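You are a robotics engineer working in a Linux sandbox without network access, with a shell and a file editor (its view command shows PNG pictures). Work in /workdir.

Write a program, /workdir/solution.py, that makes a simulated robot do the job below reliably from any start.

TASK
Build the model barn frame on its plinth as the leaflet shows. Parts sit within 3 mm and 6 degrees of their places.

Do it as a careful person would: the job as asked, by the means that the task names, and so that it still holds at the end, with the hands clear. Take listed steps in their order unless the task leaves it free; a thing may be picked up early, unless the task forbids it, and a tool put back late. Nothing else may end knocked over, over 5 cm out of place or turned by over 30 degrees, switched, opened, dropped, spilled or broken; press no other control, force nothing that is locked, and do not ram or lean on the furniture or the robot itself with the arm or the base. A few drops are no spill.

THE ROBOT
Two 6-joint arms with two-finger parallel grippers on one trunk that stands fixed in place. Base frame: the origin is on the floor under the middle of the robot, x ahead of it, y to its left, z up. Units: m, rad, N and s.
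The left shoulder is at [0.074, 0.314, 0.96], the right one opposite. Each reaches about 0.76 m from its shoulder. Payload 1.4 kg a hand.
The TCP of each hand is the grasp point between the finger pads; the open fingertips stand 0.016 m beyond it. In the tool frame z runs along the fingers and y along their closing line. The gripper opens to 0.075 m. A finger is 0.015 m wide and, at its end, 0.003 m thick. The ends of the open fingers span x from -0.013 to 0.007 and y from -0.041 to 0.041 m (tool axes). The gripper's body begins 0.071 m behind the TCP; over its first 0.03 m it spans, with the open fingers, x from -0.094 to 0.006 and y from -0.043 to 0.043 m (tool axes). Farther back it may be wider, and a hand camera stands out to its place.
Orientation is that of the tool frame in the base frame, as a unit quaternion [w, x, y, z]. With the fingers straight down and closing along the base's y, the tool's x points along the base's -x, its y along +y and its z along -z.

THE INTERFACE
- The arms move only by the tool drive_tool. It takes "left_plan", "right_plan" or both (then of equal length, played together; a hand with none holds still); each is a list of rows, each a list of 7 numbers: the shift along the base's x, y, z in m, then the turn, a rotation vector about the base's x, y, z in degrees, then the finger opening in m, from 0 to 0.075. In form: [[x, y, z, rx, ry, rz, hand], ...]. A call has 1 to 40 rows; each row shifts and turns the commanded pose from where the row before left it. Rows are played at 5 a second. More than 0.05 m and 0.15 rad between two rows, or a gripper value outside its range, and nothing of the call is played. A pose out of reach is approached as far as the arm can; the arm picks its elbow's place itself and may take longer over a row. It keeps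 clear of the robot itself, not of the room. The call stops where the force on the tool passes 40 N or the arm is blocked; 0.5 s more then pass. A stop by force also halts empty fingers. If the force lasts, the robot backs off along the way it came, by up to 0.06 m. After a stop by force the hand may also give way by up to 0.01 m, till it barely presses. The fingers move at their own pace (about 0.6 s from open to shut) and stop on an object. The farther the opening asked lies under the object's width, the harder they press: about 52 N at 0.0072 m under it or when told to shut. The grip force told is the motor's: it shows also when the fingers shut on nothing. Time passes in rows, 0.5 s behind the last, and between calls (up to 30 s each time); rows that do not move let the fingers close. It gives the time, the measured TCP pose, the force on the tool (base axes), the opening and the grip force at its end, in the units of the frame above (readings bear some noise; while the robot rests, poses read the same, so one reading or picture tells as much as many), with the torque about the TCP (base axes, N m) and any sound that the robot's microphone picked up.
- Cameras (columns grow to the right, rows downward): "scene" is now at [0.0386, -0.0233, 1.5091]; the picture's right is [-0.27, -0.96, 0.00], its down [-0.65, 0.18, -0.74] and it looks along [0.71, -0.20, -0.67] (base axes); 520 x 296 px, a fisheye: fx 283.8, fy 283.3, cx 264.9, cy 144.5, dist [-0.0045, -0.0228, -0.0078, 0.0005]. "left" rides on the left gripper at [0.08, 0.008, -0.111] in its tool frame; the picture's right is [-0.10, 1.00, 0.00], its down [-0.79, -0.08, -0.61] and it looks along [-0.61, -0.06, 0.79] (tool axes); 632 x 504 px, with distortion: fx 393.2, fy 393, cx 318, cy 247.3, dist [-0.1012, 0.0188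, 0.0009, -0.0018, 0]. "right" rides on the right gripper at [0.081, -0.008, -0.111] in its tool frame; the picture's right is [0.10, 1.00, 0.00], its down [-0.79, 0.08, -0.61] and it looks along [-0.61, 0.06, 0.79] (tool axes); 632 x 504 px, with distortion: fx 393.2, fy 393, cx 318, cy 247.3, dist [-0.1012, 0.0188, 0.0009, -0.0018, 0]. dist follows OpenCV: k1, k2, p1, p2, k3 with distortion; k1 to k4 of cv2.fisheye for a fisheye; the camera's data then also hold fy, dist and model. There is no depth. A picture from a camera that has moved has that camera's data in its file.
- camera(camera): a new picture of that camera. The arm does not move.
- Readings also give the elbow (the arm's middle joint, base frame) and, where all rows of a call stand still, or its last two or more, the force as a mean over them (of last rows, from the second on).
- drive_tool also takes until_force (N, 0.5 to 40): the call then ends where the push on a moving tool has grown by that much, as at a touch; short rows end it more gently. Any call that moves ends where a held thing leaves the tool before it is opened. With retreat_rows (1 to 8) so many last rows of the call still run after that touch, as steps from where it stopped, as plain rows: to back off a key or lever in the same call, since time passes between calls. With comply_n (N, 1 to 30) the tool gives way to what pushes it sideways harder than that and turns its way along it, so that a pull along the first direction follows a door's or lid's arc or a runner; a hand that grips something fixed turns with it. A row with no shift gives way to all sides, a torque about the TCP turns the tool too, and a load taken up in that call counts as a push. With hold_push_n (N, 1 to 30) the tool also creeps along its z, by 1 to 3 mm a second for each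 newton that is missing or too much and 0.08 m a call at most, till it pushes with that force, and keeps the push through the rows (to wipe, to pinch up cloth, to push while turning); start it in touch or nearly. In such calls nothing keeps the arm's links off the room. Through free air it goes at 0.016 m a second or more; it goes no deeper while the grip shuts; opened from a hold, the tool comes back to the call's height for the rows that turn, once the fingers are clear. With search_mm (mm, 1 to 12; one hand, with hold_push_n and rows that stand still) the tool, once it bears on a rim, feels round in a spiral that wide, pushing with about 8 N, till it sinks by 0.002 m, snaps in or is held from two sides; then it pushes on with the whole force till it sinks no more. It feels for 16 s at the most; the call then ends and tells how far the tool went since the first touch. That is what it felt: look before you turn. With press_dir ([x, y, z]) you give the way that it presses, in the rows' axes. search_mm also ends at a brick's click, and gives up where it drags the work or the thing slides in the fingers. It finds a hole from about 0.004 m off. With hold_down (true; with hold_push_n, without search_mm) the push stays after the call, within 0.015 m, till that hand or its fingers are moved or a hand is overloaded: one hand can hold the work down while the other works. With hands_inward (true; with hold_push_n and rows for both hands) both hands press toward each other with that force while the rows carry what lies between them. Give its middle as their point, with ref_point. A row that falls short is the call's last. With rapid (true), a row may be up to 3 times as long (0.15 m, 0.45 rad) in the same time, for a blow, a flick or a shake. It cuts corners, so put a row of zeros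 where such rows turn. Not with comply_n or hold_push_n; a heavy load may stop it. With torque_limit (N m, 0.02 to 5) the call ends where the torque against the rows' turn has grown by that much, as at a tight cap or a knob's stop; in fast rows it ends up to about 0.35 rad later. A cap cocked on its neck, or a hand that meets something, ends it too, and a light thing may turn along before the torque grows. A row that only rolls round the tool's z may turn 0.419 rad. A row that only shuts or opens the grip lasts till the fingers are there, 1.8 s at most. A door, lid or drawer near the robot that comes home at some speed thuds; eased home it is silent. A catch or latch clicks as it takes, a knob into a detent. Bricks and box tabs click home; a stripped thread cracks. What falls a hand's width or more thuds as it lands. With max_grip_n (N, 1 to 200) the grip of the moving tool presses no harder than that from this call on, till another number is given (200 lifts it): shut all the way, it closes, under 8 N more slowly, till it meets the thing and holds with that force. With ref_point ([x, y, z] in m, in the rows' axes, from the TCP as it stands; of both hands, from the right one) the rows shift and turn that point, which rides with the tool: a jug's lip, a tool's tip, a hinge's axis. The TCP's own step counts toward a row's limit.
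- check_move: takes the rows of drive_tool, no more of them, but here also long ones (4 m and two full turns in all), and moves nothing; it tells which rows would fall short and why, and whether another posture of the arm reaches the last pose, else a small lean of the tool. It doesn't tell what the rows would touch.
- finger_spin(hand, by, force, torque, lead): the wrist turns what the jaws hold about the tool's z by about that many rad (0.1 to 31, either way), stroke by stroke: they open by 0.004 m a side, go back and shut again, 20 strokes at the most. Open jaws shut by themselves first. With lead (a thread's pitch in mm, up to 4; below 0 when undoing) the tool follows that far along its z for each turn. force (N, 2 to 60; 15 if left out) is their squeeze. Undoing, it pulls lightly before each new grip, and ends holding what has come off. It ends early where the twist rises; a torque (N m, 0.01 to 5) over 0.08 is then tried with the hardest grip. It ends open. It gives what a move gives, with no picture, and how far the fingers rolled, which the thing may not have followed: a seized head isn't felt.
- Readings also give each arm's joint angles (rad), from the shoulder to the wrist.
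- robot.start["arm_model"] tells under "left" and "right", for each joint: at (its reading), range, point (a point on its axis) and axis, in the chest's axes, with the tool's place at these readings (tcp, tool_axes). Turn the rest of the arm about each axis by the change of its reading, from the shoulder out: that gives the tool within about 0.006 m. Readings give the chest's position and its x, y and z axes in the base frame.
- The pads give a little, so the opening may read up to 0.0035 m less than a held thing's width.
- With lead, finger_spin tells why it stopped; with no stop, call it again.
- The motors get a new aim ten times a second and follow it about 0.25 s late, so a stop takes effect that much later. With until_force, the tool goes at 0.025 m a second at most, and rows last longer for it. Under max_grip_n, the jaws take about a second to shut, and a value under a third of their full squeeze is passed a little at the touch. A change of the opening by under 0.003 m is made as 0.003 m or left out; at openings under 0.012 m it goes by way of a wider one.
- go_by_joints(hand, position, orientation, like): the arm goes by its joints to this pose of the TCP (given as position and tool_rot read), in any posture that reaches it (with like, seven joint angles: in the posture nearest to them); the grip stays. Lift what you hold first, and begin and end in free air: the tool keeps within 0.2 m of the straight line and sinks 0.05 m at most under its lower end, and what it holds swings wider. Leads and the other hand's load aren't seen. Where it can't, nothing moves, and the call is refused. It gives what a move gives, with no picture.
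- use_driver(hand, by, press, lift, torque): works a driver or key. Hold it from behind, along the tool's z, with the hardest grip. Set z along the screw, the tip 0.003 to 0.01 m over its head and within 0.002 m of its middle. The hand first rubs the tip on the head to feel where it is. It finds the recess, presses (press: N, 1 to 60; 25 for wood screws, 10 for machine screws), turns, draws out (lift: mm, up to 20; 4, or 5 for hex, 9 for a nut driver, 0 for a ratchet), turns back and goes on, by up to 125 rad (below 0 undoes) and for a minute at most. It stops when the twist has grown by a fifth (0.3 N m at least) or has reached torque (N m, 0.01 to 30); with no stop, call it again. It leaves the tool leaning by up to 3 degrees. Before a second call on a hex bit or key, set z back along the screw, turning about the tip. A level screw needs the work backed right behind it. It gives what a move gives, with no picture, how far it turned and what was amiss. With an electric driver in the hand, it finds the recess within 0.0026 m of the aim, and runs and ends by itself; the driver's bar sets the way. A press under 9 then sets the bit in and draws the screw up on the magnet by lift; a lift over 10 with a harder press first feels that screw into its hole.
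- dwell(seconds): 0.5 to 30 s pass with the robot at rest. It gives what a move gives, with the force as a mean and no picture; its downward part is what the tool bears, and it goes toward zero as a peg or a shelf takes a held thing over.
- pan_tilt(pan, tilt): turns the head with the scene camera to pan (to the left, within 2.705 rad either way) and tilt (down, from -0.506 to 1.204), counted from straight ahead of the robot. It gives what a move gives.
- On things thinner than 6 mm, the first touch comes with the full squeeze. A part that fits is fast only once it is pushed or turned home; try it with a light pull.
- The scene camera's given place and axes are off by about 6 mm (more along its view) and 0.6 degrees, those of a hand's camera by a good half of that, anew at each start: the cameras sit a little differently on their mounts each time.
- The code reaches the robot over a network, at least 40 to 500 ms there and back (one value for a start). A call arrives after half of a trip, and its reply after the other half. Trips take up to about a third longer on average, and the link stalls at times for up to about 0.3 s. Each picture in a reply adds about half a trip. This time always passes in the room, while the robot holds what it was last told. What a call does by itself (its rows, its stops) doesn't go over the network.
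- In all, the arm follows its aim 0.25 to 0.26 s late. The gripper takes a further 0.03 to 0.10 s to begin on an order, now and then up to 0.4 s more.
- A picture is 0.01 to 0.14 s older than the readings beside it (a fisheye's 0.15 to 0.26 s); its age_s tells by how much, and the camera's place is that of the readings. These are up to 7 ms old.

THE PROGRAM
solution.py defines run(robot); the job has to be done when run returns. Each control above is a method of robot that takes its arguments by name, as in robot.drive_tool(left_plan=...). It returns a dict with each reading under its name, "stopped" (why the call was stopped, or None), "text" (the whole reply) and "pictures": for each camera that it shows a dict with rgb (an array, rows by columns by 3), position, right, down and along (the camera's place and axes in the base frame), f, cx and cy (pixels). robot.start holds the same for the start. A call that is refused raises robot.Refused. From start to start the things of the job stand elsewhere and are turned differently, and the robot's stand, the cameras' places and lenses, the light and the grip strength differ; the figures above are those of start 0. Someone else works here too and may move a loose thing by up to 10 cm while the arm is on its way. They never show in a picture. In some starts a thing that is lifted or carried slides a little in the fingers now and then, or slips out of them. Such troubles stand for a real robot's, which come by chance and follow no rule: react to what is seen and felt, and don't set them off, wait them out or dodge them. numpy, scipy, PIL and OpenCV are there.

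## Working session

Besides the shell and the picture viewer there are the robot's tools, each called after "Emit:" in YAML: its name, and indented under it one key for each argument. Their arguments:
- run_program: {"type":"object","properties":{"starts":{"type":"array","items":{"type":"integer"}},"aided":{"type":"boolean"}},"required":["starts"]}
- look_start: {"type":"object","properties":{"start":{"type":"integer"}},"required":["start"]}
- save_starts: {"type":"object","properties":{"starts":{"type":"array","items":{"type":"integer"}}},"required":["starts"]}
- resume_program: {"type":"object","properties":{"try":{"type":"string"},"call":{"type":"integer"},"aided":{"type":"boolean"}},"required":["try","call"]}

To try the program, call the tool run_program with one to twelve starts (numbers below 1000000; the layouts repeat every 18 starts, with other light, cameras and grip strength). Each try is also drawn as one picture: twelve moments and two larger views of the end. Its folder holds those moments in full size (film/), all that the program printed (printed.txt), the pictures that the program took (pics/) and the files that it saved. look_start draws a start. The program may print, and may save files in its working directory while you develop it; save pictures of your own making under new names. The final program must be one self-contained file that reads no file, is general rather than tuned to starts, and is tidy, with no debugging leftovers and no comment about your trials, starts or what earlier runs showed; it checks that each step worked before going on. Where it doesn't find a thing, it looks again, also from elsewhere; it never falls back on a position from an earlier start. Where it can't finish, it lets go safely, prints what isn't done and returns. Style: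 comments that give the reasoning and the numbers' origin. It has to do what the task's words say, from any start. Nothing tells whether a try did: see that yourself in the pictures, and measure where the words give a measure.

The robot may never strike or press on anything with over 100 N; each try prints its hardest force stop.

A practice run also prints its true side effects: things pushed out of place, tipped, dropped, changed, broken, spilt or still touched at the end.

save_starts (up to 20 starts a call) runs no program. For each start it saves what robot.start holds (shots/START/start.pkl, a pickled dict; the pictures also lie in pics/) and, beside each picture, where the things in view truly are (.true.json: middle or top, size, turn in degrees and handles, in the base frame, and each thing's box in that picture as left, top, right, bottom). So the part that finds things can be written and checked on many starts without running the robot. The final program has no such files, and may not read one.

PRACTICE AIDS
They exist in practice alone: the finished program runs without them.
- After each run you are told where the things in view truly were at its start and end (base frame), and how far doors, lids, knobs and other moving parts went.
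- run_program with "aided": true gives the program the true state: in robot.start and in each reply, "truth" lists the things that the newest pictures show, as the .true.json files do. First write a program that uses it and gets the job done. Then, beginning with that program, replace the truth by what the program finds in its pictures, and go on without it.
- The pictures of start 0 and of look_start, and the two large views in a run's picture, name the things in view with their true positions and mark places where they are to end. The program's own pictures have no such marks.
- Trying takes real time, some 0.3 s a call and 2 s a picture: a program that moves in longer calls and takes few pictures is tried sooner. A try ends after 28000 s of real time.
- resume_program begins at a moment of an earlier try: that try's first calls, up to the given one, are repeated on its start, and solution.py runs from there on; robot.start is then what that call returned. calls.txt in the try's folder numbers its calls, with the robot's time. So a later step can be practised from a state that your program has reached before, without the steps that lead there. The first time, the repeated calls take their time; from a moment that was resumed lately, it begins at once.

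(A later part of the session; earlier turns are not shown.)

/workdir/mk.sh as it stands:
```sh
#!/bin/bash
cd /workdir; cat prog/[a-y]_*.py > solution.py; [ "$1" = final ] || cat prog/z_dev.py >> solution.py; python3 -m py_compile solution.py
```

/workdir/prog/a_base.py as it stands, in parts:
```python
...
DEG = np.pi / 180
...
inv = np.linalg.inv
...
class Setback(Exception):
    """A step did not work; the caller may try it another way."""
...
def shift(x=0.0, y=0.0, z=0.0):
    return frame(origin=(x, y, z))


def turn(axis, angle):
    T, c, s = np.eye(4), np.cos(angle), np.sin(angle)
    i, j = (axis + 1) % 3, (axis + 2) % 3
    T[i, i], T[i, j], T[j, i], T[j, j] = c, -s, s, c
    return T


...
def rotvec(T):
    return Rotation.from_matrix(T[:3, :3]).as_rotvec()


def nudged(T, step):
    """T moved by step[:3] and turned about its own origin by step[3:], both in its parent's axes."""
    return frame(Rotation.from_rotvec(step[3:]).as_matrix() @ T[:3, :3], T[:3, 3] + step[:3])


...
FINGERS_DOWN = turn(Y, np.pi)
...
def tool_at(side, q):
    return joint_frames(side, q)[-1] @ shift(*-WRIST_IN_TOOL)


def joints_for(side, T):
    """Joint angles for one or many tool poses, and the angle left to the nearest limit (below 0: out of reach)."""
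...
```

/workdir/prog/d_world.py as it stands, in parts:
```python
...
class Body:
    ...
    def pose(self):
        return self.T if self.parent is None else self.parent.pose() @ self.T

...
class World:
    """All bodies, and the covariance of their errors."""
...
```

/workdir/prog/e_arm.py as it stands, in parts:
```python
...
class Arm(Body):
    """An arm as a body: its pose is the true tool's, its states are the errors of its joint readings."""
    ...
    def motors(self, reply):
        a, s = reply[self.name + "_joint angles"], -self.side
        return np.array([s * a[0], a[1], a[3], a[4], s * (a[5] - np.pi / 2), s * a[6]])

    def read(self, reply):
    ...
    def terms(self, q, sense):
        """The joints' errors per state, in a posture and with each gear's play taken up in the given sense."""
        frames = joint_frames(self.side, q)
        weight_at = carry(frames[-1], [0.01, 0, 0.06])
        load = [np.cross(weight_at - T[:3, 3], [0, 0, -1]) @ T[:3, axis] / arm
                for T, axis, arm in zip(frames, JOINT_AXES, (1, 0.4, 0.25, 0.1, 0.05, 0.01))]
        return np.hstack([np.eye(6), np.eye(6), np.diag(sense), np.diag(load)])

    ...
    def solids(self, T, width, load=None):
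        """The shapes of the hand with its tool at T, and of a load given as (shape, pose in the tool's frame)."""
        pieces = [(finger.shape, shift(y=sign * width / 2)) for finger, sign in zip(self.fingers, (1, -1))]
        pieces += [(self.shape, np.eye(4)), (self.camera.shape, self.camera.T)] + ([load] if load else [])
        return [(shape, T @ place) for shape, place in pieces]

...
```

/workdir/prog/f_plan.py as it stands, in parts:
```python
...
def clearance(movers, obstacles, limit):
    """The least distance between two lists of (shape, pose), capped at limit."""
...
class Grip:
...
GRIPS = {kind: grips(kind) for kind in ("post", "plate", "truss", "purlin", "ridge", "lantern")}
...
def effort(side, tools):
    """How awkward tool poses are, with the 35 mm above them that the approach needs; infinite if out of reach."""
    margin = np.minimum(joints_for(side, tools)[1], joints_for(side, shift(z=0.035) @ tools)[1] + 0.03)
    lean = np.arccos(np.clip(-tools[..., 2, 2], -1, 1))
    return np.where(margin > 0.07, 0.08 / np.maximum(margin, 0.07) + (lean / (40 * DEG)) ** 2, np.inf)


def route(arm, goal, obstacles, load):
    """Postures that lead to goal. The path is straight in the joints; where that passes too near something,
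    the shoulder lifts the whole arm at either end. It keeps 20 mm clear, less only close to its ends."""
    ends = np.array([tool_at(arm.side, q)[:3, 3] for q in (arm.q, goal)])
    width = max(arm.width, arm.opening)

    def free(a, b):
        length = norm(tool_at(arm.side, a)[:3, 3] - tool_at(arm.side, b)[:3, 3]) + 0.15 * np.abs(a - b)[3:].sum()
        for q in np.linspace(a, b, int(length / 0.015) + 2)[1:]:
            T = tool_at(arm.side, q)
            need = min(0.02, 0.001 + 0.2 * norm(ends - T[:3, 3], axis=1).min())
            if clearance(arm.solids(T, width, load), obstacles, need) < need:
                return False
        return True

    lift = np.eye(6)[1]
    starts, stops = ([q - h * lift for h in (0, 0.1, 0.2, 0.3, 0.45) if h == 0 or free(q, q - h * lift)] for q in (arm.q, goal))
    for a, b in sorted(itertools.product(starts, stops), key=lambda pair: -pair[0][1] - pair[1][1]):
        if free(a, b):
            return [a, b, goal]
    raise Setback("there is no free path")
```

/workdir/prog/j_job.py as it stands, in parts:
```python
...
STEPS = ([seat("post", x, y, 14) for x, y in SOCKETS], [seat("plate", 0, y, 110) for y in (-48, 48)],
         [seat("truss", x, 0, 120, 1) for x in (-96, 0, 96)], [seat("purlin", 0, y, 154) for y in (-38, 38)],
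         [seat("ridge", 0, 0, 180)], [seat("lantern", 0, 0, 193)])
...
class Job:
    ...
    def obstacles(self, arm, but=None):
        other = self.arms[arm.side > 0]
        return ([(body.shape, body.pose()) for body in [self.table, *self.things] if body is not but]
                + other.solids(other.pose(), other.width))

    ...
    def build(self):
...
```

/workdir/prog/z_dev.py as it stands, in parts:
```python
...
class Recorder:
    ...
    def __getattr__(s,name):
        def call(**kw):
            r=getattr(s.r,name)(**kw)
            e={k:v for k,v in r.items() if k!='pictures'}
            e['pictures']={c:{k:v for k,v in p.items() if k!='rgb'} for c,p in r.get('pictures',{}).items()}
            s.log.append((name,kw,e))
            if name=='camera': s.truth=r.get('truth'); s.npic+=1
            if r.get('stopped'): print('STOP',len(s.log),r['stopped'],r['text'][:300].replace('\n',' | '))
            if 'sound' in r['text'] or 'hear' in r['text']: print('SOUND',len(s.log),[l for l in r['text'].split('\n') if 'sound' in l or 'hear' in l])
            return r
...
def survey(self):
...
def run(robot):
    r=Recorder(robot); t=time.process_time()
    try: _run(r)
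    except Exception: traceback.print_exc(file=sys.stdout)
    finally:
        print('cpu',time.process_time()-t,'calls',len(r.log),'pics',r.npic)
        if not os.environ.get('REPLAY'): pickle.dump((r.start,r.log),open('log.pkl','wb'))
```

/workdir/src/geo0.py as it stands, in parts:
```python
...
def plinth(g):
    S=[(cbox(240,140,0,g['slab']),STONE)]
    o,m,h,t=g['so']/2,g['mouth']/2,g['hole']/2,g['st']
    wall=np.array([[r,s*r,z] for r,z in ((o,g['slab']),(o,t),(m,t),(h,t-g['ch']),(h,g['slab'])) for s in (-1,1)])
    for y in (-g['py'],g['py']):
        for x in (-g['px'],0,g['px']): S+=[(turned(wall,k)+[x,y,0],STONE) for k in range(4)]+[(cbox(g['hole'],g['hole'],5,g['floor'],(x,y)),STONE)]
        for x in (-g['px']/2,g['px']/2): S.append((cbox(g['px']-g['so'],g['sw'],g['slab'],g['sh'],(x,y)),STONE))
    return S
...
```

```bash
cd /workdir; python3 - <<'E'
s=open('prog/f_plan.py').read()
a=s.index('    lift = np.eye(6)[1]')
s=s[:a]+'''    def ladder(q):
        rungs = [q]
        for _ in range(6):
            higher, margin = joints_for(arm.side, shift(z=0.035) @ tool_at(arm.side, rungs[-1]))
            higher = higher if margin > 0.05 else rungs[-1] - 0.07 * np.eye(6)[1]
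            if not free(rungs[-1], higher):
                break
            rungs.append(higher)
        return rungs

    up, down = ladder(arm.q), ladder(goal)
    for i, j in sorted(np.ndindex(len(up), len(down)), key=lambda pair: sum(pair) + 0.1 * abs(pair[0] - pair[1])):
        if free(up[i], down[j]):
            return up[1:i + 1] + down[j::-1]
    raise Setback("there is no free path")
'''
s=s.replace('''Postures that lead to goal. The path is straight in the joints; where that passes too near something,
    the shoulder lifts the whole arm at either end. It keeps 20 mm clear, less only close to its ends."""''','''Postures that lead to goal, 20 mm clear of everything except close to the ends. The path is straight in the
    joints, between rungs above either end: straight up while the arm reaches, then by the shoulder alone."""''')
open('prog/f_plan.py','w').write(s)
E
./mk.sh; ls runs/010_start1/pics; cat runs/010_start1/calls.txt | tail -4
```

```text
000_left.json
000_left.png
000_right.json
000_right.png
000_scene.json
000_scene.png
006_scene.json
006_scene.png
009_left.json
009_left.png
013_left.json
013_left.png
015_left.json
015_left.png
019_left.json
019_left.png
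11 28.0 s camera
12 31.0 s drive_tool
13 34.6 s drive_tool
14 34.7 s camera
```

Emit:
run_program:
  starts: [1]
  aided: true

```text
start 1: the program ran to its end; ended at 442 s after 201 calls; force stops 0; side effects: none; picture: runs/011_start1/film.png
truly, at the start (base frame, m): barn plinth middle [0.419, 0.022, 0.755], turned -99.0 degrees; barn post middle [0.278, 0.315, 0.805], turned -90.0 degrees; barn post middle [0.278, 0.26, 0.805], turned -90.0 degrees; barn post middle [0.278, 0.205, 0.805], turned -90.0 degrees; barn post middle [0.326, 0.315, 0.805], turned -90.0 degrees; barn post middle [0.326, 0.26, 0.805], turned -90.0 degrees; barn post middle [0.326, 0.205, 0.805], turned -90.0 degrees; wall plate middle [0.402, -0.168, 0.762], turned 3.0 degrees; wall plate middle [0.404, -0.212, 0.762], turned 3.0 degrees; roof truss middle [0.39, 0.26, 0.782], turned -90.0 degrees; roof truss middle [0.445, 0.26, 0.782], turned -90.0 degrees; roof truss middle [0.5, 0.26, 0.782], turned -90.0 degrees; roof purlin middle [0.406, -0.254, 0.765], turned 3.0 degrees; roof purlin middle [0.408, -0.294, 0.765], turned 3.0 degrees; ridge beam middle [0.41, -0.335, 0.768], turned 3.0 degrees; roof lantern middle [0.383, -0.393, 0.772], turned -163.0 degrees
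truly, at the end (base frame, m): barn plinth middle [0.419, 0.022, 0.755], turned -99.0 degrees; barn post middle [0.466, 0.014, 0.811], turned 171.0 degrees; barn post middle [0.451, -0.081, 0.811], turned -9.0 degrees; barn post middle [0.356, -0.065, 0.811], turned -9.0 degrees; barn post middle [0.482, 0.109, 0.811], turned -99.0 degrees; barn post middle [0.372, 0.03, 0.811], turned -100.0 degrees; barn post middle [0.387, 0.125, 0.811], turned -99.0 degrees; wall plate middle [0.466, 0.014, 0.855], turned -99.0 degrees; wall plate middle [0.372, 0.029, 0.855], turned 81.0 degrees; roof truss middle [0.39, 0.26, 0.782], turned -90.0 degrees; roof truss middle [0.445, 0.26, 0.782], turned -90.0 degrees; roof truss middle [0.5, 0.26, 0.782], turned -90.0 degrees; roof purlin middle [0.406, -0.254, 0.765], turned 3.0 degrees; roof purlin middle [0.408, -0.294, 0.765], turned 3.0 degrees; post and truss board middle [0.39, 0.26, 0.752], turned -90.0 degrees; leaflet middle [0.693, 0.022, 0.873], turned -89.0 degrees
rr[0.5 1.7 0.3][-0.   0.1 -0. ] plate:163/0.83 low 
154 l pick  d[-0.6  0.5 -1.8] slip[ 0.1  0.  -0.9][0.  0.6 0.1] plate:153/0.82 low 
157 l put   d[2.2 1.8 1.6] err[ 1.8  2.3 53.7][0.2 0.4 0.6] slip[-0.1 -0.   0.2][-0.  -0.  -0.1] plate:148/0.78 low 
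160 l put   d[0.5 0.9 0.5] err[-0.5  1.7 18.1][0.2 0.5 0.3] slip[ 0. -0. -0.][ 0.1 -0.  -0. ] plate:146/0.79 low 
163 l put   d[0.4 0.6 0.5] err[ 1.5  1.2 26.3][ 0.2 -0.3 -0. ] slip[-0.  -0.   0.1][-0.  -0.1 -0. ] plate:149/0.79 low 
166 l put   d[0.6 0.1 0.7] err[ 1.1  0.7 25.6][ 0.1 -0.2  0.2] slip[-0.  -0.   0.1][-0.1 -0.  -0. ] plate:148/0.79 low 
169 l put   d[0.9 1.1 0.3] err[ 1.1 -0.2 25.7][-0.  -0.1  0. ] slip[-0.  -0.   0.1][-0. -0. -0.] plate:148/0.79 low 
171 l put   d[0.4 0.1 0.6] err[ 0.6 -0.2 -0.1][-0.1 -0.2  0.2] slip[ 0.1 -0.   0.3][ 0.  -0.4 -0.1] plate:138/0.78 low 
174 l put   d[0.6 0.5 1.2] SET[ 0.1  0.1 -0. ][0.1 0.2 0. ] plate:187/0.73 low post:43/0.42
177 r pick  d[-4.8 -2.2 -1.8] err[-6.  -3.  54.4][0.1 2.3 2. ] plate:158/0.86 low 
180 r pick  d[-0.1 -0.3  0.8] err[-1.  -1.2 17.3][0.  0.2 0.2] plate:168/0.80 low 
183 r pick  d[-0.2 -0.6 -0.3] err[-1.1 -0.7 16.5][-0.   0.2 -0. ] plate:172/0.84 low 
185 r pick  d[-0.9  0.5 -0.6] err[ 1.2 -0.5  1.1][ 0.  0. -0.] plate:171/0.74 low 
188 r pick  d[-0.5 -0.3 -1. ] slip[0.2 0.1 0. ][ 0.2 -0.   0. ] plate:134/0.74 low 
190 r put   d[ 2.1 -4.4 -4.1] err[ 0.7 -5.1 49.3][-1.   0.1 -0.3] slip[ 0.1  0.  -0.2][-0.1  0.   0. ] plate:136/0.81 low 
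193 r put   d[-0.2 -1.1 -1.4] err[ 0.1 -1.  24.7][-0.1 -0.2 -0.1] slip[ 0.  0. -0.][-0.1 -0.   0. ] plate:134/0.82 low 
196 r put   d[ 0.  -0.4 -0.6] err[ 0.6 -0.  24.5][-0.2 -0.  -0. ] slip[ 0. -0. -0.][-0. -0. -0.] plate:137/0.81 low 
198 r put   d[ 0.7 -0.7 -0.1] err[ 0.8  0.1 -0. ][ 0.1 -0.2  0.1] slip[-0. -0. -0.][ 0.1 -0.  -0.1] plate:122/0.81 low post:46/0.19
201 r put   d[-1.   0.5 -1.8] SET[ 0.1  0.3 -0.1][0.1 0.2 0.1] plate:137/0.76 low 
Traceback (most recent call last):
  File "solution.py", line 1018, in run
    try: _run(r)
         ~~~~^^^
  File "solution.py", line 964, in run
    job.build()
    ~~~~~~~~~^^
  File "solution.py", line 955, in build
    arm, part, grip, twin = self.plan(free, self.plinth.pose() @ place)
                            ~~~~~~~~~^^^^^^^^^^^^^^^^^^^^^^^^^^^^^^^^^^
  File "solution.py", line 875, in plan
    raise Setback(f"no hand can bring a {parts[0].kind} to its place")
<run_path>.Setback: no hand can bring a truss to its place
cpu 25.211438721 calls 201 pics 76
```

```bash
cd /workdir; cut -c1-150 runs/011_start1/printed.txt | head -62; python3 -c "
import pickle
st,L=pickle.load(open('runs/011_start1/log.pkl','rb'))
print([t for t in L[3][2]['truth'] if 'post'not in t['name'] or 'board' in t['name']])" | cut -c1-2500
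```

```text
  6 l pick  d[1.2 1.1 0.1] err[ 2.9  2.2 90.7][ 0.7 -2.1 -2. ] post:119/0.69 low 
  9 l pick  d[-0.1 -1.2  0.1] err[ 0.3 -1.1 47.5][-0.1  0.1 -0.4] post:114/0.59 low 
 11 l pick  d[-0.3 -0.5  0.1] err[ 0.4  0.5 -0.4][-0.2 -0.  -0.2] post:92/0.53 low 
 14 l pick  d[ 0.2  0.3 -0.4] slip[ 0.1  1.2 -0.2][-0.7  0.1  0.3] post:115/0.65 low 
 17 l put   d[-0.6  2.7 -5.9] err[-2.6  5.2 46.4][ 1.3  0.4 -0.2] slip[-0.1 -0.4 -0.1][ 0.2 -0.1 -0.1] post:150/0.61 low 
 20 l put   d[-0.4  0.6 -0.6] err[-0.3 -0.5 23.8][-0.3 -0.1 -0.1] slip[-0.  -0.1 -0. ][ 0.1 -0.1 -0. ] post:150/0.65 low 
 22 l put   d[0.4 0.3 0.2] err[-0.6  0.1  0.1][-0.1  0.5 -0.4] slip[ 1.  -0.3 -0.6][0.2 0.6 0.1] post:129/0.66 low 
 25 l put   d[-2.1 -0.4 -2.2] SET[ 0.  -0.6  0.1][-0.1  0.  -0.5] post:140/0.75 low 
 27 l pick  d[ 0.6 -1.8  0.3] err[ 2.3 -2.4 91.6][-0.4 -1.   0.9] post:115/0.77 low 
 30 l pick  d[ 0.7 -1.3  0.2] err[ 1.2 -0.3 47.7][-0.4 -0.  -0.2] post:132/0.72 low 
 32 l pick  d[ 0.8 -0.8  0.2] err[-0.5 -0.2 -1. ][-0.4  0.2 -0.1] post:140/0.70 low 
 35 l pick  d[ 0.6 -0.7  0.4] slip[-0.  -0.3  0.1][ 0.3 -0.2  0.1] post:151/0.74 low 
 38 l put   d[-0.1  0.9  1.2] err[-4.   4.2 54. ][1.2 0.2 0.2] slip[ 0.2  0.1 -0.1][-0.  0.  0.] post:152/0.60 low 
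 41 l put   d[-0.4 -0.1 -0. ] err[-5.1 -0.1 16.8][ 0.6  1.1 -0.1] slip[-0.  0.  0.][-0.   0.  -0.1] post:146/0.60 low 
 44 l put   d[-0.2  0.6 -0.7] err[ 0.2  0.8 16.6][ 0.3 -0.2  0.1] slip[-0.  0.  0.][-0.   0.  -0.1] post:146/0.65 low 
 46 l put   d[0.4 0.5 1.1] err[ 0.5 -0.1  0.3][-0.1 -0.8  0.3] slip[-0.8 -0.2  0.7][ 0.  -0.7 -0.3] post:133/0.72 low 
 49 l put   d[-0.3 -0.6  0.8] SET[-0.1  0.2  0. ][0.1 0.  0.2] post:137/0.73 low 
 51 l pick  d[-0.2  0.2 -0.3] err[ 0.6  1.2 92.4][-0.3 -0.7  0.5] post:115/0.74 low 
 54 l pick  d[ 0.   0.7 -0.4] err[ 0.3  1.5 48.5][0.5 0.3 0.3] post:137/0.69 low 
 57 l pick  d[-0.2  0.4 -0.2] err[-0.2  0.3 48.4][ 0.3 -0.1 -0.1] post:131/0.69 low 
 59 l pick  d[-0.2  0.9 -0.4] err[-0.2  0.6  0.1][0.  0.2 0.1] post:142/0.71 low 
 62 l pick  d[ 0.7 -0.1  0.2] slip[-0.3  0.4  0.1][-0.2  0.   0.1] post:151/0.68 low 
 64 l put   d[ 1.4  1.4 -1.6] err[ 0.8  1.9 53.9][ 0. -0. -0.] slip[-0.  -0.  -0.1][ 0.  -0.1  0.1] post:150/0.65 low 
 67 l put   d[ 0.6  0.8 -0.6] err[ 0.3 -1.  24.8][-0.3 -0.5  0.1] slip[-0. -0. -0.][ 0. -0. -0.] post:149/0.64 low 
 70 l put   d[-0.2  0.2 -0.7] err[ 0.4 -0.2 20.5][ 0.1  0.  -0. ] slip[-0. -0.  0.][ 0. -0. -0.] post:144/0.66 low 
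 72 l put   d[ 0.3  0.9 -0.4] err[-0.5  0.3  0.1][-0.1  0.3 -0.1] slip[ 0.3  0.  -0. ][-0.   0.2 -0.1] post:133/0.66 low 
 75 l put   d[-1.2 -0.7 -1.3] SET[-0.3 -0.6  0.2][-0.2  0.   0. ] post:132/0.62 low 
 77 l pick  d[ 1.7 -0.9  2. ] err[ 3.1 -0.4 93.2][-0.5 -1.5  0.2] post:96/0.65 low 
 80 l pick  d[ 1.  -0.8  0.6] err[ 1.  -0.5 47.4][-0.2  0.4  0.3] post:118/0.71 low 
 82 l pick  d[ 0.3 -1.3  0.4] err[-2.1  0.7 -2.1][-0.5  0.4 -0.1] post:140/0.76 low 
 85 l pick  d[ 1.3 -0.5  0.6] slip[ 0.3 -0.2  0.1][ 0.2  0.2 -0.2] post:152/0.72 low 
 87 l put   d[1.4 1.4 0.8] err[ 0.8  4.1 49.9][ 0.7 -0.1 -0.1] slip[-0.1 -0.1  0.1][ 0.1 -0.  -0. ] post:153/0.71 low 
 90 l put   d[ 0.4 -0.7  1.2] err[ 0.2  0.7 22.4][-0.2 -0.1  0.3] slip[-0.  -0.   0.1][-0.   0.  -0.1] post:151/0.76 low 
 92 l put   d[0.4 0.1 0.4] err[ 0.1  0.5 -0.4][-0.4  0.1  0. ] slip[0.1 0.  0.1][-0.   0.1 -0.1] post:138/0.74 low 
 95 l put   d[ 0.8 -1.1  0.8] SET[-0.5 -0.  -0.1][-0.   0.1  0.3] post:117/0.76 low 
 97 l pick  d[-0.2 -1.1  0.3] err[-0.4  1.4 90.1][-0.  -0.2  0.2] post:95/0.69 low 
100 l pick  d[-0.2  0.4 -0. ] err[ 0.4  0.6 47.1][ 0.5 -0.   0.2] post:120/0.62 low 
102 l pick  d[-0.3  0.3 -0.3] err[-0.6  0.8 -1. ][ 0.1  0.4 -0.1] post:140/0.60 low 
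105 l pick  d[ 0.2 -0.4  0.3] slip[0.3 0.3 0.2][-0.2 -0.  -0.2] post:153/0.64 low 
107 l put   d[ 0.7  1.9 -0.6] err[-3.7 -1.1 47.8][0.1 0.6 0.3] slip[ 0.1 -0.  -0. ][ 0.   0.  -0.1] post:153/0.68 low 
110 l put   d[-0.2  0.3 -0.1] err[-0.6 -0.1 21.1][-0.   0.1 -0.4] slip[ 0. -0. -0.][ 0.  -0.  -0.1] post:149/0.70 low 
112 l put   d[ 0.1  0.9 -0.2] err[-0.1  0.5  0.1][ 0.2 -0.1 -0.4] slip[ 0.4  0.1 -0. ][-0.   0.2 -0. ] post:141/0.71 low 
115 l put   d[-0.3 -0.5 -1.3] SET[-0.5  0.   0.2][ 0.2  0.1 -0.4] post:119/0.61 low 
117 l pick  d[-0.7 -0.5  0.1] err[ 0.5 -1.4 91.2][-0.4 -0.4 -0.1] post:100/0.61 low 
120 l pick  d[0.2 0.6 0.2] err[ 0.2  0.4 48.1][0.2 0.  0.2] post:122/0.59 low 
122 l pick  d[0.4 0.4 0.1] err[-0.8  1.1 -0.8][0.3 0.3 0.1] post:139/0.68 low 
125 l pick  d[ 0.3 -0.2 -0.5] slip[-0.4  0.6 -0.3][-0.4 -0.1 -0.3] post:144/0.66 low 
127 l put   d[0.6 0.9 0.4] err[-1.6 -0.1 50.7][-0.   0.3  0.2] slip[ 0.1 -0.  -0. ][ 0.   0.  -0.1] post:137/0.63 low 
130 l put   d[-0.2  0.4 -0.2] err[-1.6 -0.2 20.9][ 0.1  0.2 -0.3] slip[ 0.  0. -0.][ 0.  -0.  -0.1] post:138/0.64 low 
133 l put   d[0.1 0.8 0.1] err[-0.   1.1 21. ][ 0.4 -0.1  0.2] slip[ 0. -0. -0.][ 0.  -0.  -0.1] post:137/0.64 low 
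136 l put   d[ 0.1  0.3 -0. ] err[-0.3 -0.1 21.2][0.1 0.1 0.1] slip[-0. -0. -0.][ 0. -0. -0.] post:137/0.65 low 
138 l put   d[-0.   0.4 -0. ] err[-0.2  0.2  0.2][-0.   0.2  0.2] slip[-0.  -0.1  0. ][ 0.1 -0.  -0.1] post:129/0.67 low 
141 l put   d[ 0.2 -1.  -0.2] SET[-0.4  0.   0.1][0.2 0.  0.1] post:118/0.64 low 
143 l pick  d[ 1.5  2.3 -3.6] err[-2.4  0.3 56.1][ 0.4  0.2 -0.8] plate:200/0.80 low 
146 l pick  d[ 0.7  1.5 -2.1] err[-0.   2.5 16.7][ 0.4 -0.2 -0.2] plate:183/0.85 low 
149 l pick  d[ 0.3  0.8 -1.5] err[ 0.9  0.3 16.9][-0.2 -0.1 -0.1] plate:184/0.84 low 
151 l pick  d[ 0.8  0.4 -0.4] err[0.5 1.7 0.3][-0.   0.1 -0. ] plate:163/0.83 low 
154 l pick  d[-0.6  0.5 -1.8] slip[ 0.1  0.  -0.9][0.  0.6 0.1] plate:153/0.82 low 
157 l put   d[2.2 1.8 1.6] err[ 1.8  2.3 53.7][0.2 0.4 0.6] slip[-0.1 -0.   0.2][-0.  -0.  -0.1] plate:148/0.78 low 
160 l put   d[0.5 0.9 0.5] err[-0.5  1.7 18.1][0.2 0.5 0.3] slip[ 0. -0. -0.][ 0.1 -0.  -0. ] plate:146/0.79 low 
163 l put   d[0.4 0.6 0.5] err[ 1.5  1.2 26.3][ 0.2 -0.3 -0. ] slip[-0.  -0.   0.1][-0.  -0.1 -0. ] plate:149/0.79 low 
166 l put   d[0.6 0.1 0.7] err[ 1.1  0.7 25.6][ 0.1 -0.2  0.2] slip[-0.  -0.   0.1][-0.1 -0.  -0. ] plate:148/0.79 low 
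[{'name': 'barn plinth', 'centre': [0.419, 0.022, 0.755], 'size': [0.24, 0.14, 0.03], 'yaw': -99.0, 'tilt': 0, 'foot_top_z': [0.74, 0.77]}, {'name': 'wall plate', 'centre': [0.402, -0.168, 0.762], 'size': [0.224, 0.014, 0.01], 'yaw': 3.0, 'tilt': 0, 'foot_top_z': [0.757, 0.767]}, {'name': 'wall plate', 'centre': [0.404, -0.212, 0.762], 'size': [0.224, 0.014, 0.01], 'yaw': 3.0, 'tilt': 0, 'foot_top_z': [0.757, 0.767]}, {'name': 'roof truss', 'centre': [0.39, 0.26, 0.782], 'size': [0.136, 0.014, 0.069], 'yaw': -90.0, 'tilt': 0, 'foot_top_z': [0.748, 0.817]}, {'name': 'roof truss', 'centre': [0.445, 0.26, 0.782], 'size': [0.136, 0.014, 0.069], 'yaw': -90.0, 'tilt': 0, 'foot_top_z': [0.748, 0.817]}, {'name': 'roof truss', 'centre': [0.5, 0.26, 0.782], 'size': [0.136, 0.014, 0.069], 'yaw': -90.0, 'tilt': 0, 'foot_top_z': [0.748, 0.817]}, {'name': 'roof purlin', 'centre': [0.406, -0.254, 0.765], 'size': [0.232, 0.01, 0.016], 'yaw': 3.0, 'tilt': 0, 'foot_top_z': [0.757, 0.773]}, {'name': 'roof purlin', 'centre': [0.408, -0.294, 0.765], 'size': [0.232, 0.01, 0.016], 'yaw': 3.0, 'tilt': 0, 'foot_top_z': [0.757, 0.773]}, {'name': 'ridge beam', 'centre': [0.41, -0.335, 0.768], 'size': [0.232, 0.012, 0.022], 'yaw': 3.0, 'tilt': 0, 'foot_top_z': [0.757, 0.779]}, {'name': 'roof lantern', 'centre': [0.383, -0.393, 0.772], 'size': [0.03, 0.03, 0.049], 'yaw': -163.0, 'tilt': 0, 'foot_top_z': [0.748, 0.797]}]
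```

View /workdir/runs/011_start1/film.png

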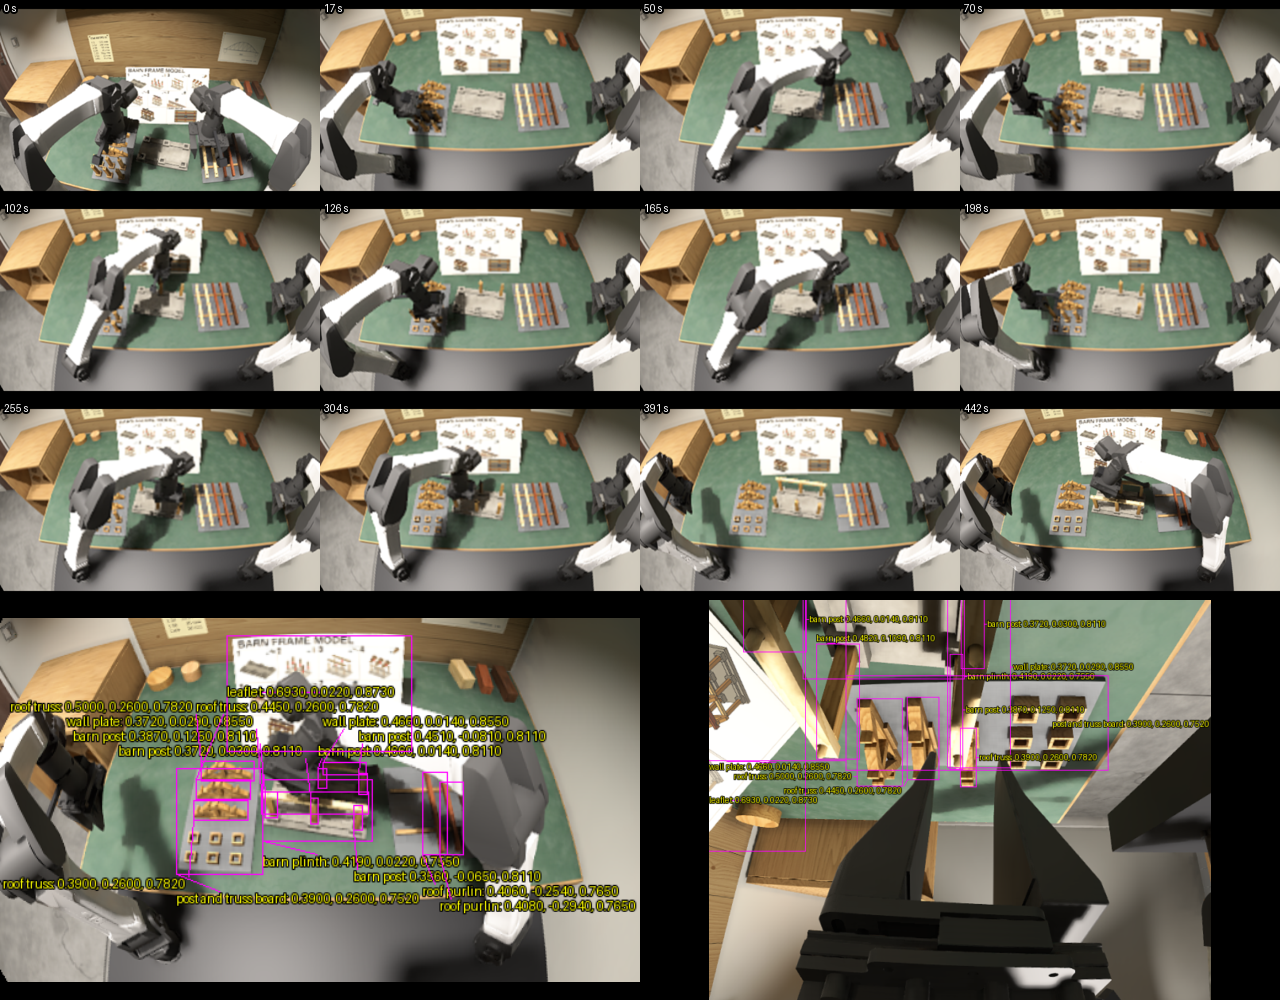

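```bash
cd /workdir; cat > rp.py <<'E'
# replay: exec(open('rp.py').read()); job=replay('runs/011_start1',stop=N)
import os,io,contextlib
os.environ['REPLAY']='1'
exec(open('dv.py').read())
exec(open('prog/z_dev.py').read())
class Done(BaseException): pass
def load(run):
    if not run.startswith('runs'): run=glob.glob('runs/%s_*'%run)[0]
    st,L=pickle.load(open(run+'/log.pkl','rb')); files=[f for f in sorted(glob.glob(run+'/pics/*.png'),key=lambda f:int(f.split('/')[-1].split('_')[0])) if '/000_' not in f]; k=0
    for n,kw,e in L:
        for c,p in e['pictures'].items(): p['file']=files[k]; assert c in files[k].split('/')[-1],(c,files[k]); k+=1
    return st,L
def pic(e):
    return {c:dict(p,rgb=cv2.imread(p['file'])[...,::-1].copy()) for c,p in e['pictures'].items()}
class Replay:
    class Refused(Exception): pass
    def __init__(s,run,stop): s.start,s.L=load(run); s.i=0; s.stop=stop or len(s.L)
    def __getattr__(s,name):
        def call(**kw):
            if s.i>=s.stop: raise Done()
            n,k,e=s.L[s.i]
            if n!=name or set(k)!=set(kw): print('DIVERGED at',s.i+1,n,name); raise Done()
            s.i+=1; return dict(e,pictures=pic(e))
        return call
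def replay(run,stop=None,quiet=True):
    job=Job(Recorder(Replay(run,stop))); out=io.StringIO()
    with contextlib.redirect_stdout(out if quiet else sys.stdout):
        try: job.survey(); job.build()
        except (Done,Setback) as e: print(repr(e))
    print(out.getvalue()[-300:]); return job
E
cat > u3.py <<'E'
exec(open('rp.py').read())
job=replay('011')
print([t for t in job.robot.truth if t['name'] in('leaflet','post and truss board')])
arm=job.arms[0]; part=[p for p in job.parts if p.kind=='truss'][0]; goal=job.plinth.pose()@STEPS[2][2][1]
for i,g in enumerate(GRIPS['truss']):
    e=[float(effort(1,T@g.T)) for T in (part.pose(),goal,goal@turn(Z,np.pi))]
    if e[0]<99: print(i,np.round(e,2),[round(1e3*clearance(arm.solids(part.pose()@g.T,g.opening),[o],.01),1) for o in job.obstacles(arm)],[round(1e3*clearance(arm.solids(T@g.T,g.opening),job.obstacles(arm,part),.01),1) for T in (goal,goal@turn(Z,np.pi))])
E
python3 u3.py
```

```text
][-0. -0. -0.] plate:137/0.81 low 
198 r put   d[ 0.7 -0.7 -0.1] err[ 0.8  0.1 -0. ][ 0.1 -0.2  0.1] slip[-0. -0. -0.][ 0.1 -0.  -0.1] plate:122/0.81 low post:46/0.19
201 r put   d[-1.   0.5 -1.8] SET[ 0.1  0.3 -0.1][0.1 0.2 0.1] plate:137/0.76 low 
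Setback('no hand can bring a truss to its place')

[]
17 [0.7 inf inf] [10.0, 10.0, 10.0, 10.0, 10.0, 10.0, 10.0, 10.0, 10.0, 10.0, np.float64(5.0), 10.0, 10.0, 10.0, 10.0, 10.0, 10.0, 10.0, 10.0, 10.0, 10.0, 10.0, 10.0] [np.float64(-10.4), np.float64(-5.7)]
18 [0.3 inf inf] [10.0, 10.0, 10.0, 10.0, 10.0, 10.0, 10.0, 10.0, 10.0, 10.0, np.float64(5.1), 10.0, 10.0, 10.0, 10.0, 10.0, 10.0, 10.0, 10.0, 10.0, 10.0, 10.0, 10.0] [np.float64(-2.3), np.float64(-6.0)]
19 [0.1 inf inf] [10.0, 10.0, 10.0, 10.0, 10.0, 10.0, 10.0, 10.0, 10.0, 10.0, np.float64(3.7), 10.0, 10.0, 10.0, 10.0, 10.0, 10.0, 10.0, 10.0, 10.0, 10.0, 10.0, 10.0] [np.float64(-8.0), np.float64(-15.3)]
20 [0.2 inf inf] [10.0, 10.0, 10.0, 10.0, 10.0, 10.0, 10.0, 10.0, 10.0, 10.0, np.float64(3.6), 10.0, 10.0, 10.0, 10.0, 10.0, 10.0, 10.0, 10.0, 10.0, 10.0, 10.0, 10.0] [np.float64(-9.4), np.float64(-9.4)]
21 [0.3 inf inf] [10.0, 10.0, 10.0, 10.0, 10.0, 10.0, 10.0, 10.0, 10.0, 10.0, np.float64(4.1), 10.0, 10.0, 10.0, 10.0, 10.0, 10.0, 10.0, 10.0, 10.0, 10.0, 10.0, 10.0] [np.float64(-8.1), np.float64(-8.1)]
22 [0.7 0.9 inf] [10.0, 10.0, 10.0, 10.0, 10.0, 10.0, 10.0, 10.0, 10.0, 10.0, np.float64(5.3), 10.0, 10.0, 10.0, 10.0, 10.0, 10.0, 10.0, 10.0, 10.0, 10.0, 10.0, 10.0] [np.float64(-0.9), np.float64(-7.7)]
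23 [1.2 1.2 inf] [10.0, 10.0, 10.0, 10.0, 10.0, 10.0, 10.0, 10.0, 10.0, 10.0, np.float64(6.5), 10.0, 10.0, 10.0, 10.0, 10.0, 10.0, 10.0, 10.0, 10.0, 10.0, 10.0, 10.0] [np.float64(-5.7), np.float64(-6.0)]
24 [1.8 1.7 inf] [10.0, 10.0, 10.0, 10.0, 10.0, 10.0, 10.0, 10.0, 10.0, 10.0, np.float64(6.0), 10.0, 10.0, 10.0, 10.0, 10.0, 10.0, 10.0, 10.0, 10.0, 10.0, 10.0, 10.0] [np.float64(-5.8), np.float64(-5.7)]
25 [2.8 2.4 inf] [10.0, 10.0, 10.0, 10.0, 10.0, 10.0, 10.0, 10.0, 10.0, 10.0, np.float64(5.0), 10.0, 10.0, 10.0, 10.0, 10.0, 10.0, 10.0, 10.0, 10.0, 10.0, 10.0, 10.0] [np.float64(-9.1), np.float64(-7.6)]
```

```bash
cd /workdir; cat > u3.py <<'E'
exec(open('rp.py').read())
st,L=load('011')
for n,k,e in L:
    for t in e.get('truth',[]):
        if t['name']=='leaflet': lf=t
print(lf)
# raw lags: integrate the rows
A={}; w=World(); rb=types.SimpleNamespace(start=st)
for h in ('left','right'): A[h]=Arm(w,rb,h); A[h].cmd=tool_at(A[h].side,A[h].motor); A[h].last=A[h].motor
for i,(n,k,e) in enumerate(L):
    if n!='drive_tool': continue
    h='left' if 'left_plan' in k else 'right'; a=A[h]; qs=[joints_for(a.side,a.cmd)[0]]
    for r in k[h+'_plan']:
        a.cmd=nudged(a.cmd,np.r_[r[:3],np.array(r[3:6])*DEG]); qs.append(joints_for(a.side,a.cmd)[0])
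    m=a.motors(e); d=(qs[-3]-qs[-4])*1e3 if len(qs)>3 else 0
    if h=='left' and (30<i<75 or 155<i<172) and np.abs(d).max()>.1: print('%3d %2d'%(i+1,len(qs)-3),'rate',' '.join('%5.0f'%x for x in d),' lag',' '.join('%5.1f'%x for x in (qs[-1]-m)*1e3),' moved',' '.join('%5.0f'%x for x in (m-a.last)*1e3))
    a.last=m
E
python3 u3.py
```

```text
Traceback (most recent call last):
  File "/workdir/u3.py", line 6, in <module>
    print(lf)
          ^^
NameError: name 'lf' is not defined
```

```bash
cd /workdir; sed -i 's/^print(lf)//' u3.py; python3 u3.py
```

```text
 34 13 rate     0    -6    -8    14     0     0  lag  -2.8 -20.1 -11.2   7.9   4.8   4.9  moved     4   -82   -91   171     4     0
 36 38 rate   -23    38   -43     1     3    31  lag  -2.5  20.8 -12.1   0.7  11.5  17.0  moved  -699  1056 -1654   477    82   918
 37  2 rate   -23    38   -43     1     3    31  lag  -1.7  20.5 -10.7  -4.8  12.2  12.0  moved   -47    77   -88     7     5    67
 39  5 rate    -4     0    28   -28    -1    -3  lag  -6.9  13.4  19.9 -17.4  -9.3  -4.5  moved   -15     5   107  -105    -9   -18
 40  8 rate     3    -3     9    -8     3     3  lag   3.7 -41.1  38.0 -34.3   5.6   6.8  moved    19    -5    38   -35    28    23
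 42  3 rate    -8    -1   -15    13   -11    -8  lag  -6.8 -32.0 -11.4   6.7 -11.2  -6.3  moved   -18    -4   -33    28   -24   -19
 43  7 rate     3    -3     9    -8     4     4  lag   4.4 -31.1   8.7  -6.3  10.9   5.9  moved    21   -21    77   -71    17    23
 45  9 rate     0     1     8    -9     1     0  lag   5.3  20.0  20.3 -21.8  11.0   7.4  moved     0     5    61   -63     4     0
 48 21 rate     0     2   -13    11    -0     0  lag   2.0  28.7 -19.4  10.5   8.6   5.6  moved     2     6  -246   232     0     0
 50 36 rate     4   -32    43    -8     7    44  lag  -2.3 -14.8  18.7 -15.6   6.8   6.3  moved   159 -1145  1501  -283   232  1555
 52  6 rate    -5     9    18   -24    -4    -3  lag  -9.2  14.9  12.1 -12.4  -7.5  -5.8  moved   -23    48    94  -122   -26   -20
 53  7 rate     3     3     5    -9     4     4  lag   1.2  11.2  21.3 -20.4  10.8   7.0  moved    19    23    26   -44    21    21
 55  3 rate   -11   -13   -14    22    -7    -9  lag -11.2 -13.0  -8.5  -0.1 -12.6  -5.7  moved   -21   -45   -34    53   -16   -21
 56  8 rate     2     5     6    -9     3     3  lag   3.1  13.2  19.0 -17.5  12.8   8.0  moved    16    38    41   -61    16    21
 58 16 rate     0     6     6   -13     0     0  lag   1.9  12.4  21.5 -21.3  10.1   6.0  moved     3   101   119  -217     6     2
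 61 13 rate    -0    -6    -7    13     0    -0  lag  -1.4 -12.3 -10.2  -1.7   7.0   5.3  moved     4   -93   -87   170     4     2
 63 38 rate   -12    24   -35    10    -7   -49  lag  -7.7  19.1  -6.2  -2.4 -11.7  -9.9  moved  -433   871 -1300   368  -274 -1829
 65  4 rate    -8    -1    22   -25    -6    -8  lag  -7.3  11.0  15.5 -17.8 -10.2  -5.4  moved   -24     0    70   -75   -23   -26
 66  7 rate     4     3     5    -7     4     4  lag   4.8  27.9  11.6 -14.0  11.7  11.5  moved    22     4    40   -47    21    19
 68  3 rate    -9    -4   -22    23    -8    -8  lag  -7.7 -30.9  -4.9  -2.3 -12.7  -4.7  moved   -21    -4   -51    54   -17   -19
 69  8 rate     3     2     6    -7     3     3  lag   3.2  20.8  20.1 -18.3   9.9   9.7  moved    25    21    37   -47    21    24
 71 10 rate    -0     2     6    -8    -0    -0  lag   3.5  28.0  20.4 -22.4   6.5   5.0  moved     0     9    66   -79     3     4
 74 16 rate     0    -1   -13    14     0     0  lag  -0.7 -37.1   0.0  -6.4   4.6   5.0  moved     5   -21  -176   206     5     5
158  4 rate    -8    -2    21   -25    -6    -5  lag  -8.3 -24.8   3.8  -8.7 -13.4  -5.4  moved   -25    -4    68   -77   -18   -14
159  7 rate     3     3     4    -6     3     3  lag   4.8  23.0  -0.2  -3.5  12.9  11.3  moved    23    28    33   -46    19    19
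161  3 rate   -11   -13   -21    25   -10    -9  lag  -7.4 -22.0 -18.6   9.2 -12.1  -7.9  moved   -24   -29   -37    46   -21   -15
162  6 rate     4     4     5    -7     4     3  lag   3.8  26.9   8.3 -10.5  14.5   7.5  moved    24    20    19   -32    18    21
164  3 rate   -11    -9   -12    17    -8   -12  lag  -6.4 -27.5 -16.2   3.6 -12.6  -1.4  moved   -24   -15   -22    37   -16   -27
165  7 rate     3     2     5    -7     3     4  lag   3.4  30.2   4.7  -8.6  15.0   9.8  moved    24    12    31   -44    18    23
167  3 rate   -11    -8   -15    20    -9    -9  lag  -8.5 -20.9 -19.8   5.8 -11.3  -9.0  moved   -21   -21   -26    41   -20   -14
168  7 rate     3     4     4    -7     3     3  lag   5.3  24.2  14.3 -15.0  12.4   9.2  moved    19    26    17   -35    23    16
170 10 rate    -0     3     7    -9     0    -0  lag   2.8  30.4   9.2 -12.5   7.6  11.1  moved     2    21    72   -96     5    -2
```

```bash
cd /workdir; cat > u3.py <<'E'
exec(open('rp.py').read())
from scipy.optimize import least_squares
st,L=load(sys.argv[1])
A={}; w=World(); rb=types.SimpleNamespace(start=st)
for h in ('left','right'): A[h]=Arm(w,rb,h); A[h].cmd=tool_at(A[h].side,A[h].motor); A[h].last=A[h].motor; A[h].D=[]; print(h,A[h].cmd[:3,3]*1e3,rotvec(A[h].cmd@inv(FINGERS_DOWN))*1e3)
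for i,(n,k,e) in enumerate(L):
    if n!='drive_tool': continue
    h='left' if 'left_plan' in k else 'right'; a=A[h]; qs=[joints_for(a.side,a.cmd)[0]]
    for r in k[h+'_plan']:
        a.cmd=nudged(a.cmd,np.r_[r[:3],np.array(r[3:6])*DEG]); qs.append(joints_for(a.side,a.cmd)[0])
    m=a.motors(e)
    if len(qs)>4 and np.abs(qs[-1]-qs[-3]).max()<1e-9 and np.abs(qs[-3]-qs[-4]).max()>1e-4: a.D.append((a.cmd,m,qs[-3]-qs[-4],m-a.last,i+1))
    a.last=m
for h,a in A.items():
    if len(a.D)<20: continue
    C=np.array([d[0] for d in a.D]); M=np.array([d[1] for d in a.D]); R=np.array([d[2] for d in a.D]); MV=np.array([d[3] for d in a.D])
    ok=(np.abs(R)>.002)&(MV*np.sign(R)>.012); S=np.sign(R); load=np.array([np.diag(a.terms(m,np.zeros(6))[:,18:]) for m in M])
    def lag(x):
        T=C.copy(); T[:,:3,3]+=x[:3]; T[:,:3,:3]=T[:,:3,:3]@Rotation.from_rotvec(x[3:6]).as_matrix()
        return joints_for(a.side,T)[0]-M
    for use in ((0,0,0,0),(1,0,0,0),(1,1,0,0),(1,1,1,0),(1,1,1,1)):
        f=lambda x:(lag(x*use[0])-x[6:12]*S-x[12:18]-use[1]*x[18:24]*load-use[2]*x[24:30]*S*np.abs(load)-use[3]*x[30:36]*S*np.minimum(np.abs(R),.03)/.01)*ok
        x=least_squares(lambda x:np.r_[f(x).ravel(),x*.1],np.zeros(36),loss='soft_l1',f_scale=.003).x
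        print(h,use,'rms',np.sqrt((f(x)**2).sum(0)/ok.sum(0))*1e3,'off',x[:6]*1e3); 
        if use[1]: print('    fr',x[6:12]*1e3,'bias',x[12:18]*1e3,'load',x[18:24]*1e3,'S*load',x[24:30]*1e3,'rate',x[30:]*1e3)
    slow=(np.abs(R).max(1)<.011)[:,None]&ok; print('slow rms',np.sqrt((f(x)**2*slow).sum(0)/slow.sum(0))*1e3)
E
python3 u3.py 011
```

```text
left [288.  168.6 990.4] [ 4.9 -1.9 -9. ]
right [ 309.2 -124.   960. ] [-2.6 -5.7 16. ]
left (0, 0, 0, 0) rms [2.2 6.8 6.8 6.  2.6 2.9] off [0. 0. 0. 0. 0. 0.]
left (1, 0, 0, 0) rms [2.3 6.2 5.9 5.6 2.7 2.7] off [ 0.6  1.  -1.3  0.9  2.7 -0.2]
left (1, 1, 0, 0) rms [2.5 6.2 5.7 5.5 2.5 2.7] off [ 0.2  0.4 -1.   0.6  2.6  3.1]
    fr [ 5.5 19.3 13.3  8.7 10.9  7.6] bias [-0.7 -6.4 22.9 -9.7  0.7  6. ] load [ -0.    9.2 -20.1   8.   -2.6 -20.8] S*load [0. 0. 0. 0. 0. 0.] rate [0. 0. 0. 0. 0. 0.]
left (1, 1, 1, 0) rms [2.5 3.2 5.7 5.5 2.2 2.7] off [ 0.   0.2 -0.6  0.6  2.4  3.4]
    fr [ 5.6  3.  11.   7.9  9.7  7.6] bias [-1.3  0.4 25.3 -8.4  0.7  5.7] load [  0.   -1.4 -23.2  11.6  -2.4 -21.6] S*load [-0.  20.4  2.5  8.2  5.2  3.9] rate [0. 0. 0. 0. 0. 0.]
left (1, 1, 1, 1) rms [2.5 3.2 5.7 5.4 2.2 2.7] off [ 0.   0.2 -0.8  0.7  2.5  3.6]
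    fr [ 5.4  5.4 11.6  7.6 10.2  7.4] bias [-1.2 -0.7 25.3 -9.2  0.5  6. ] load [ -0.   -0.1 -22.7  11.9  -2.6 -20.1] S*load [-0.  19.1  0.9  8.1  5.3  3.3] rate [ 0.2 -1.2  0.6  0.2 -0.8  0.2]
slow rms [1.9 2.9 6.  6.  2.2 2.7]
```

```bash
cd /workdir; cat >> u3.py <<'E'
    Lg=lag(x*0)
    for s in (1,-1):
      print('way',s)
      for k in sorted(np.nonzero(ok[:,2]&(S[:,2]==s))[0],key=lambda k:M[k,2])[::2]: print(a.D[k][4],'q %.2f %.2f %.2f'%tuple(M[k,1:4]),'lag',Lg[k,1:4]*1e3,'rate',R[k,1:4]*1e3,'load %.2f'%load[k,2])
E
python3 u3.py 011 | tail -n +15
```

```text
144 q 1.13 0.88 0.97 lag [ 26.3  13.9 -17.9] rate [ 12.    9.9 -26.1] load 1.09
150 q 1.17 0.92 0.90 lag [40.6 -6.8 -3.7] rate [ 10.7   4.  -11.2] load 1.06
65 q 0.81 1.06 1.11 lag [ 11.   15.5 -17.8] rate [ -1.2  21.7 -24.9] load 1.06
69 q 0.83 1.09 1.07 lag [ 20.8  20.1 -18.3] rate [ 2.2  6.  -7.1] load 1.05
21 q 0.89 1.14 0.67 lag [ 23.3  12.6 -16.6] rate [ 4.1  6.  -9.6] load 1.19
71 q 0.84 1.16 0.99 lag [ 28.   20.4 -22.4] rate [ 1.7  6.5 -8.3] load 1.04
89 q 0.78 1.22 1.14 lag [ 24.   14.4 -17.2] rate [ 2.8  4.8 -6.4] load 1.00
162 q 0.76 1.24 1.07 lag [ 26.9   8.3 -10.5] rate [ 3.8  5.  -7. ] load 1.04
165 q 0.76 1.25 1.06 lag [30.2  4.7 -8.6] rate [ 2.3  4.8 -7. ] load 1.04
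91 q 0.80 1.27 1.07 lag [ 27.   18.4 -23.6] rate [ 4.   5.8 -9.4] load 0.98
108 q 0.68 1.32 1.12 lag [ 17.3  15.3 -12.8] rate [ -1.   16.7 -21.5] load 0.97
111 q 0.72 1.40 1.01 lag [ 28.1  17.4 -20.6] rate [ 3.9  5.9 -9.8] load 0.94
135 q 0.52 1.64 0.98 lag [ 17.7  19.8 -20.1] rate [ 2.3  4.4 -6.6] load 0.93
129 q 0.52 1.65 0.98 lag [ 20.5  15.6 -16.4] rate [ 3.3  3.7 -6.7] load 0.93
175 q 0.12 1.79 1.25 lag [-25.8  32.7 -10.8] rate [-17.4  17.4   2.6] load 0.96
116 q 0.12 1.91 1.10 lag [-19.7  20.  -14.7] rate [-42.4  48.6  -6.8] load 0.97
96 q 0.04 2.00 1.10 lag [-15.3  17.2 -17.1] rate [-20.5  25.2  -4.9] load 0.97
119 q 0.17 2.02 0.94 lag [ 16.7  17.7 -15. ] rate [ 1.7  5.6 -8.6] load 0.92
78 q 0.07 2.10 0.98 lag [ 14.1  13.4 -11.8] rate [ 10.9  21.6 -27.1] load 0.93
79 q 0.09 2.13 0.94 lag [ 10.2  22.6 -20.1] rate [ 1.8  4.4 -7.6] load 0.91
121 q 0.26 2.13 0.75 lag [ 16.1  16.6 -18.1] rate [  6.5   6.6 -13.1] load 0.82
5 q -0.19 2.21 1.12 lag [-10.2  10.4  -5.4] rate [-13.   18.8  -4.7] load 0.98
52 q -0.09 2.23 0.93 lag [ 14.9  12.1 -12.4] rate [  8.6  18.2 -24.4] load 0.98
53 q -0.06 2.25 0.88 lag [ 11.2  21.3 -20.4] rate [ 2.9  5.4 -8.7] load 0.96
28 q -0.15 2.29 0.98 lag [11.5 11.  -7.5] rate [  7.7  18.7 -24.2] load 0.97
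29 q -0.13 2.32 0.93 lag [10.8 13.4 -8.7] rate [ 2.2  5.7 -8.2] load 0.95
58 q 0.03 2.38 0.66 lag [ 12.4  21.5 -21.3] rate [  6.5   6.1 -12.6] load 0.86
10 q -0.00 2.46 0.72 lag [ 10.8  14.2 -11.6] rate [  6.7   6.2 -13.1] load 0.79
way -1
37 q 1.02 0.61 1.36 lag [ 20.5 -10.7  -4.8] rate [ 38.3 -43.3   0.7] load 1.04
42 q 1.02 0.73 1.25 lag [-32.  -11.4   6.7] rate [ -1.  -15.1  13.3] load 1.05
153 q 1.13 0.90 0.98 lag [-30.3 -22.9   6.1] rate [-6.4 -5.2 11.6] load 1.07
24 q 0.86 0.99 0.85 lag [-33.6 -14.4   9.2] rate [ -1.4 -12.1  13.5] load 1.20
16 q 0.86 1.00 0.86 lag [ 21.7 -14.6 -17.9] rate [ 22.7 -22.3 -10.3] load 1.20
94 q 0.77 1.11 1.27 lag [-34.   -4.9  -4.7] rate [ -1.8 -11.6  13.3] load 1.01
164 q 0.75 1.22 1.10 lag [-27.5 -16.2   3.6] rate [ -9.1 -11.7  17.3] load 1.05
167 q 0.74 1.22 1.10 lag [-20.9 -19.8   5.8] rate [ -8.2 -15.3  20.4] load 1.05
140 q 0.48 1.57 1.10 lag [-26.5  -6.6  -5. ] rate [-3.9 -9.3 13.2] load 0.96
134 q 0.50 1.62 1.03 lag [-25.3  -6.4  -1.9] rate [-10.9 -12.8  19.9] load 0.95
124 q 0.20 2.05 0.90 lag [-22.3  -4.9  -6.6] rate [-6.4 -7.8 14.1] load 0.89
84 q 0.10 2.17 0.87 lag [-19.1  -9.2   3.1] rate [-6.9 -8.  14.9] load 0.90
61 q -0.06 2.29 0.82 lag [-12.3 -10.2  -1.7] rate [-5.9 -7.4 13.3] load 0.95
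13 q -0.10 2.39 0.89 lag [-12.7 -18.2   9.8] rate [-6.6 -7.3 13.9] load 0.88
```

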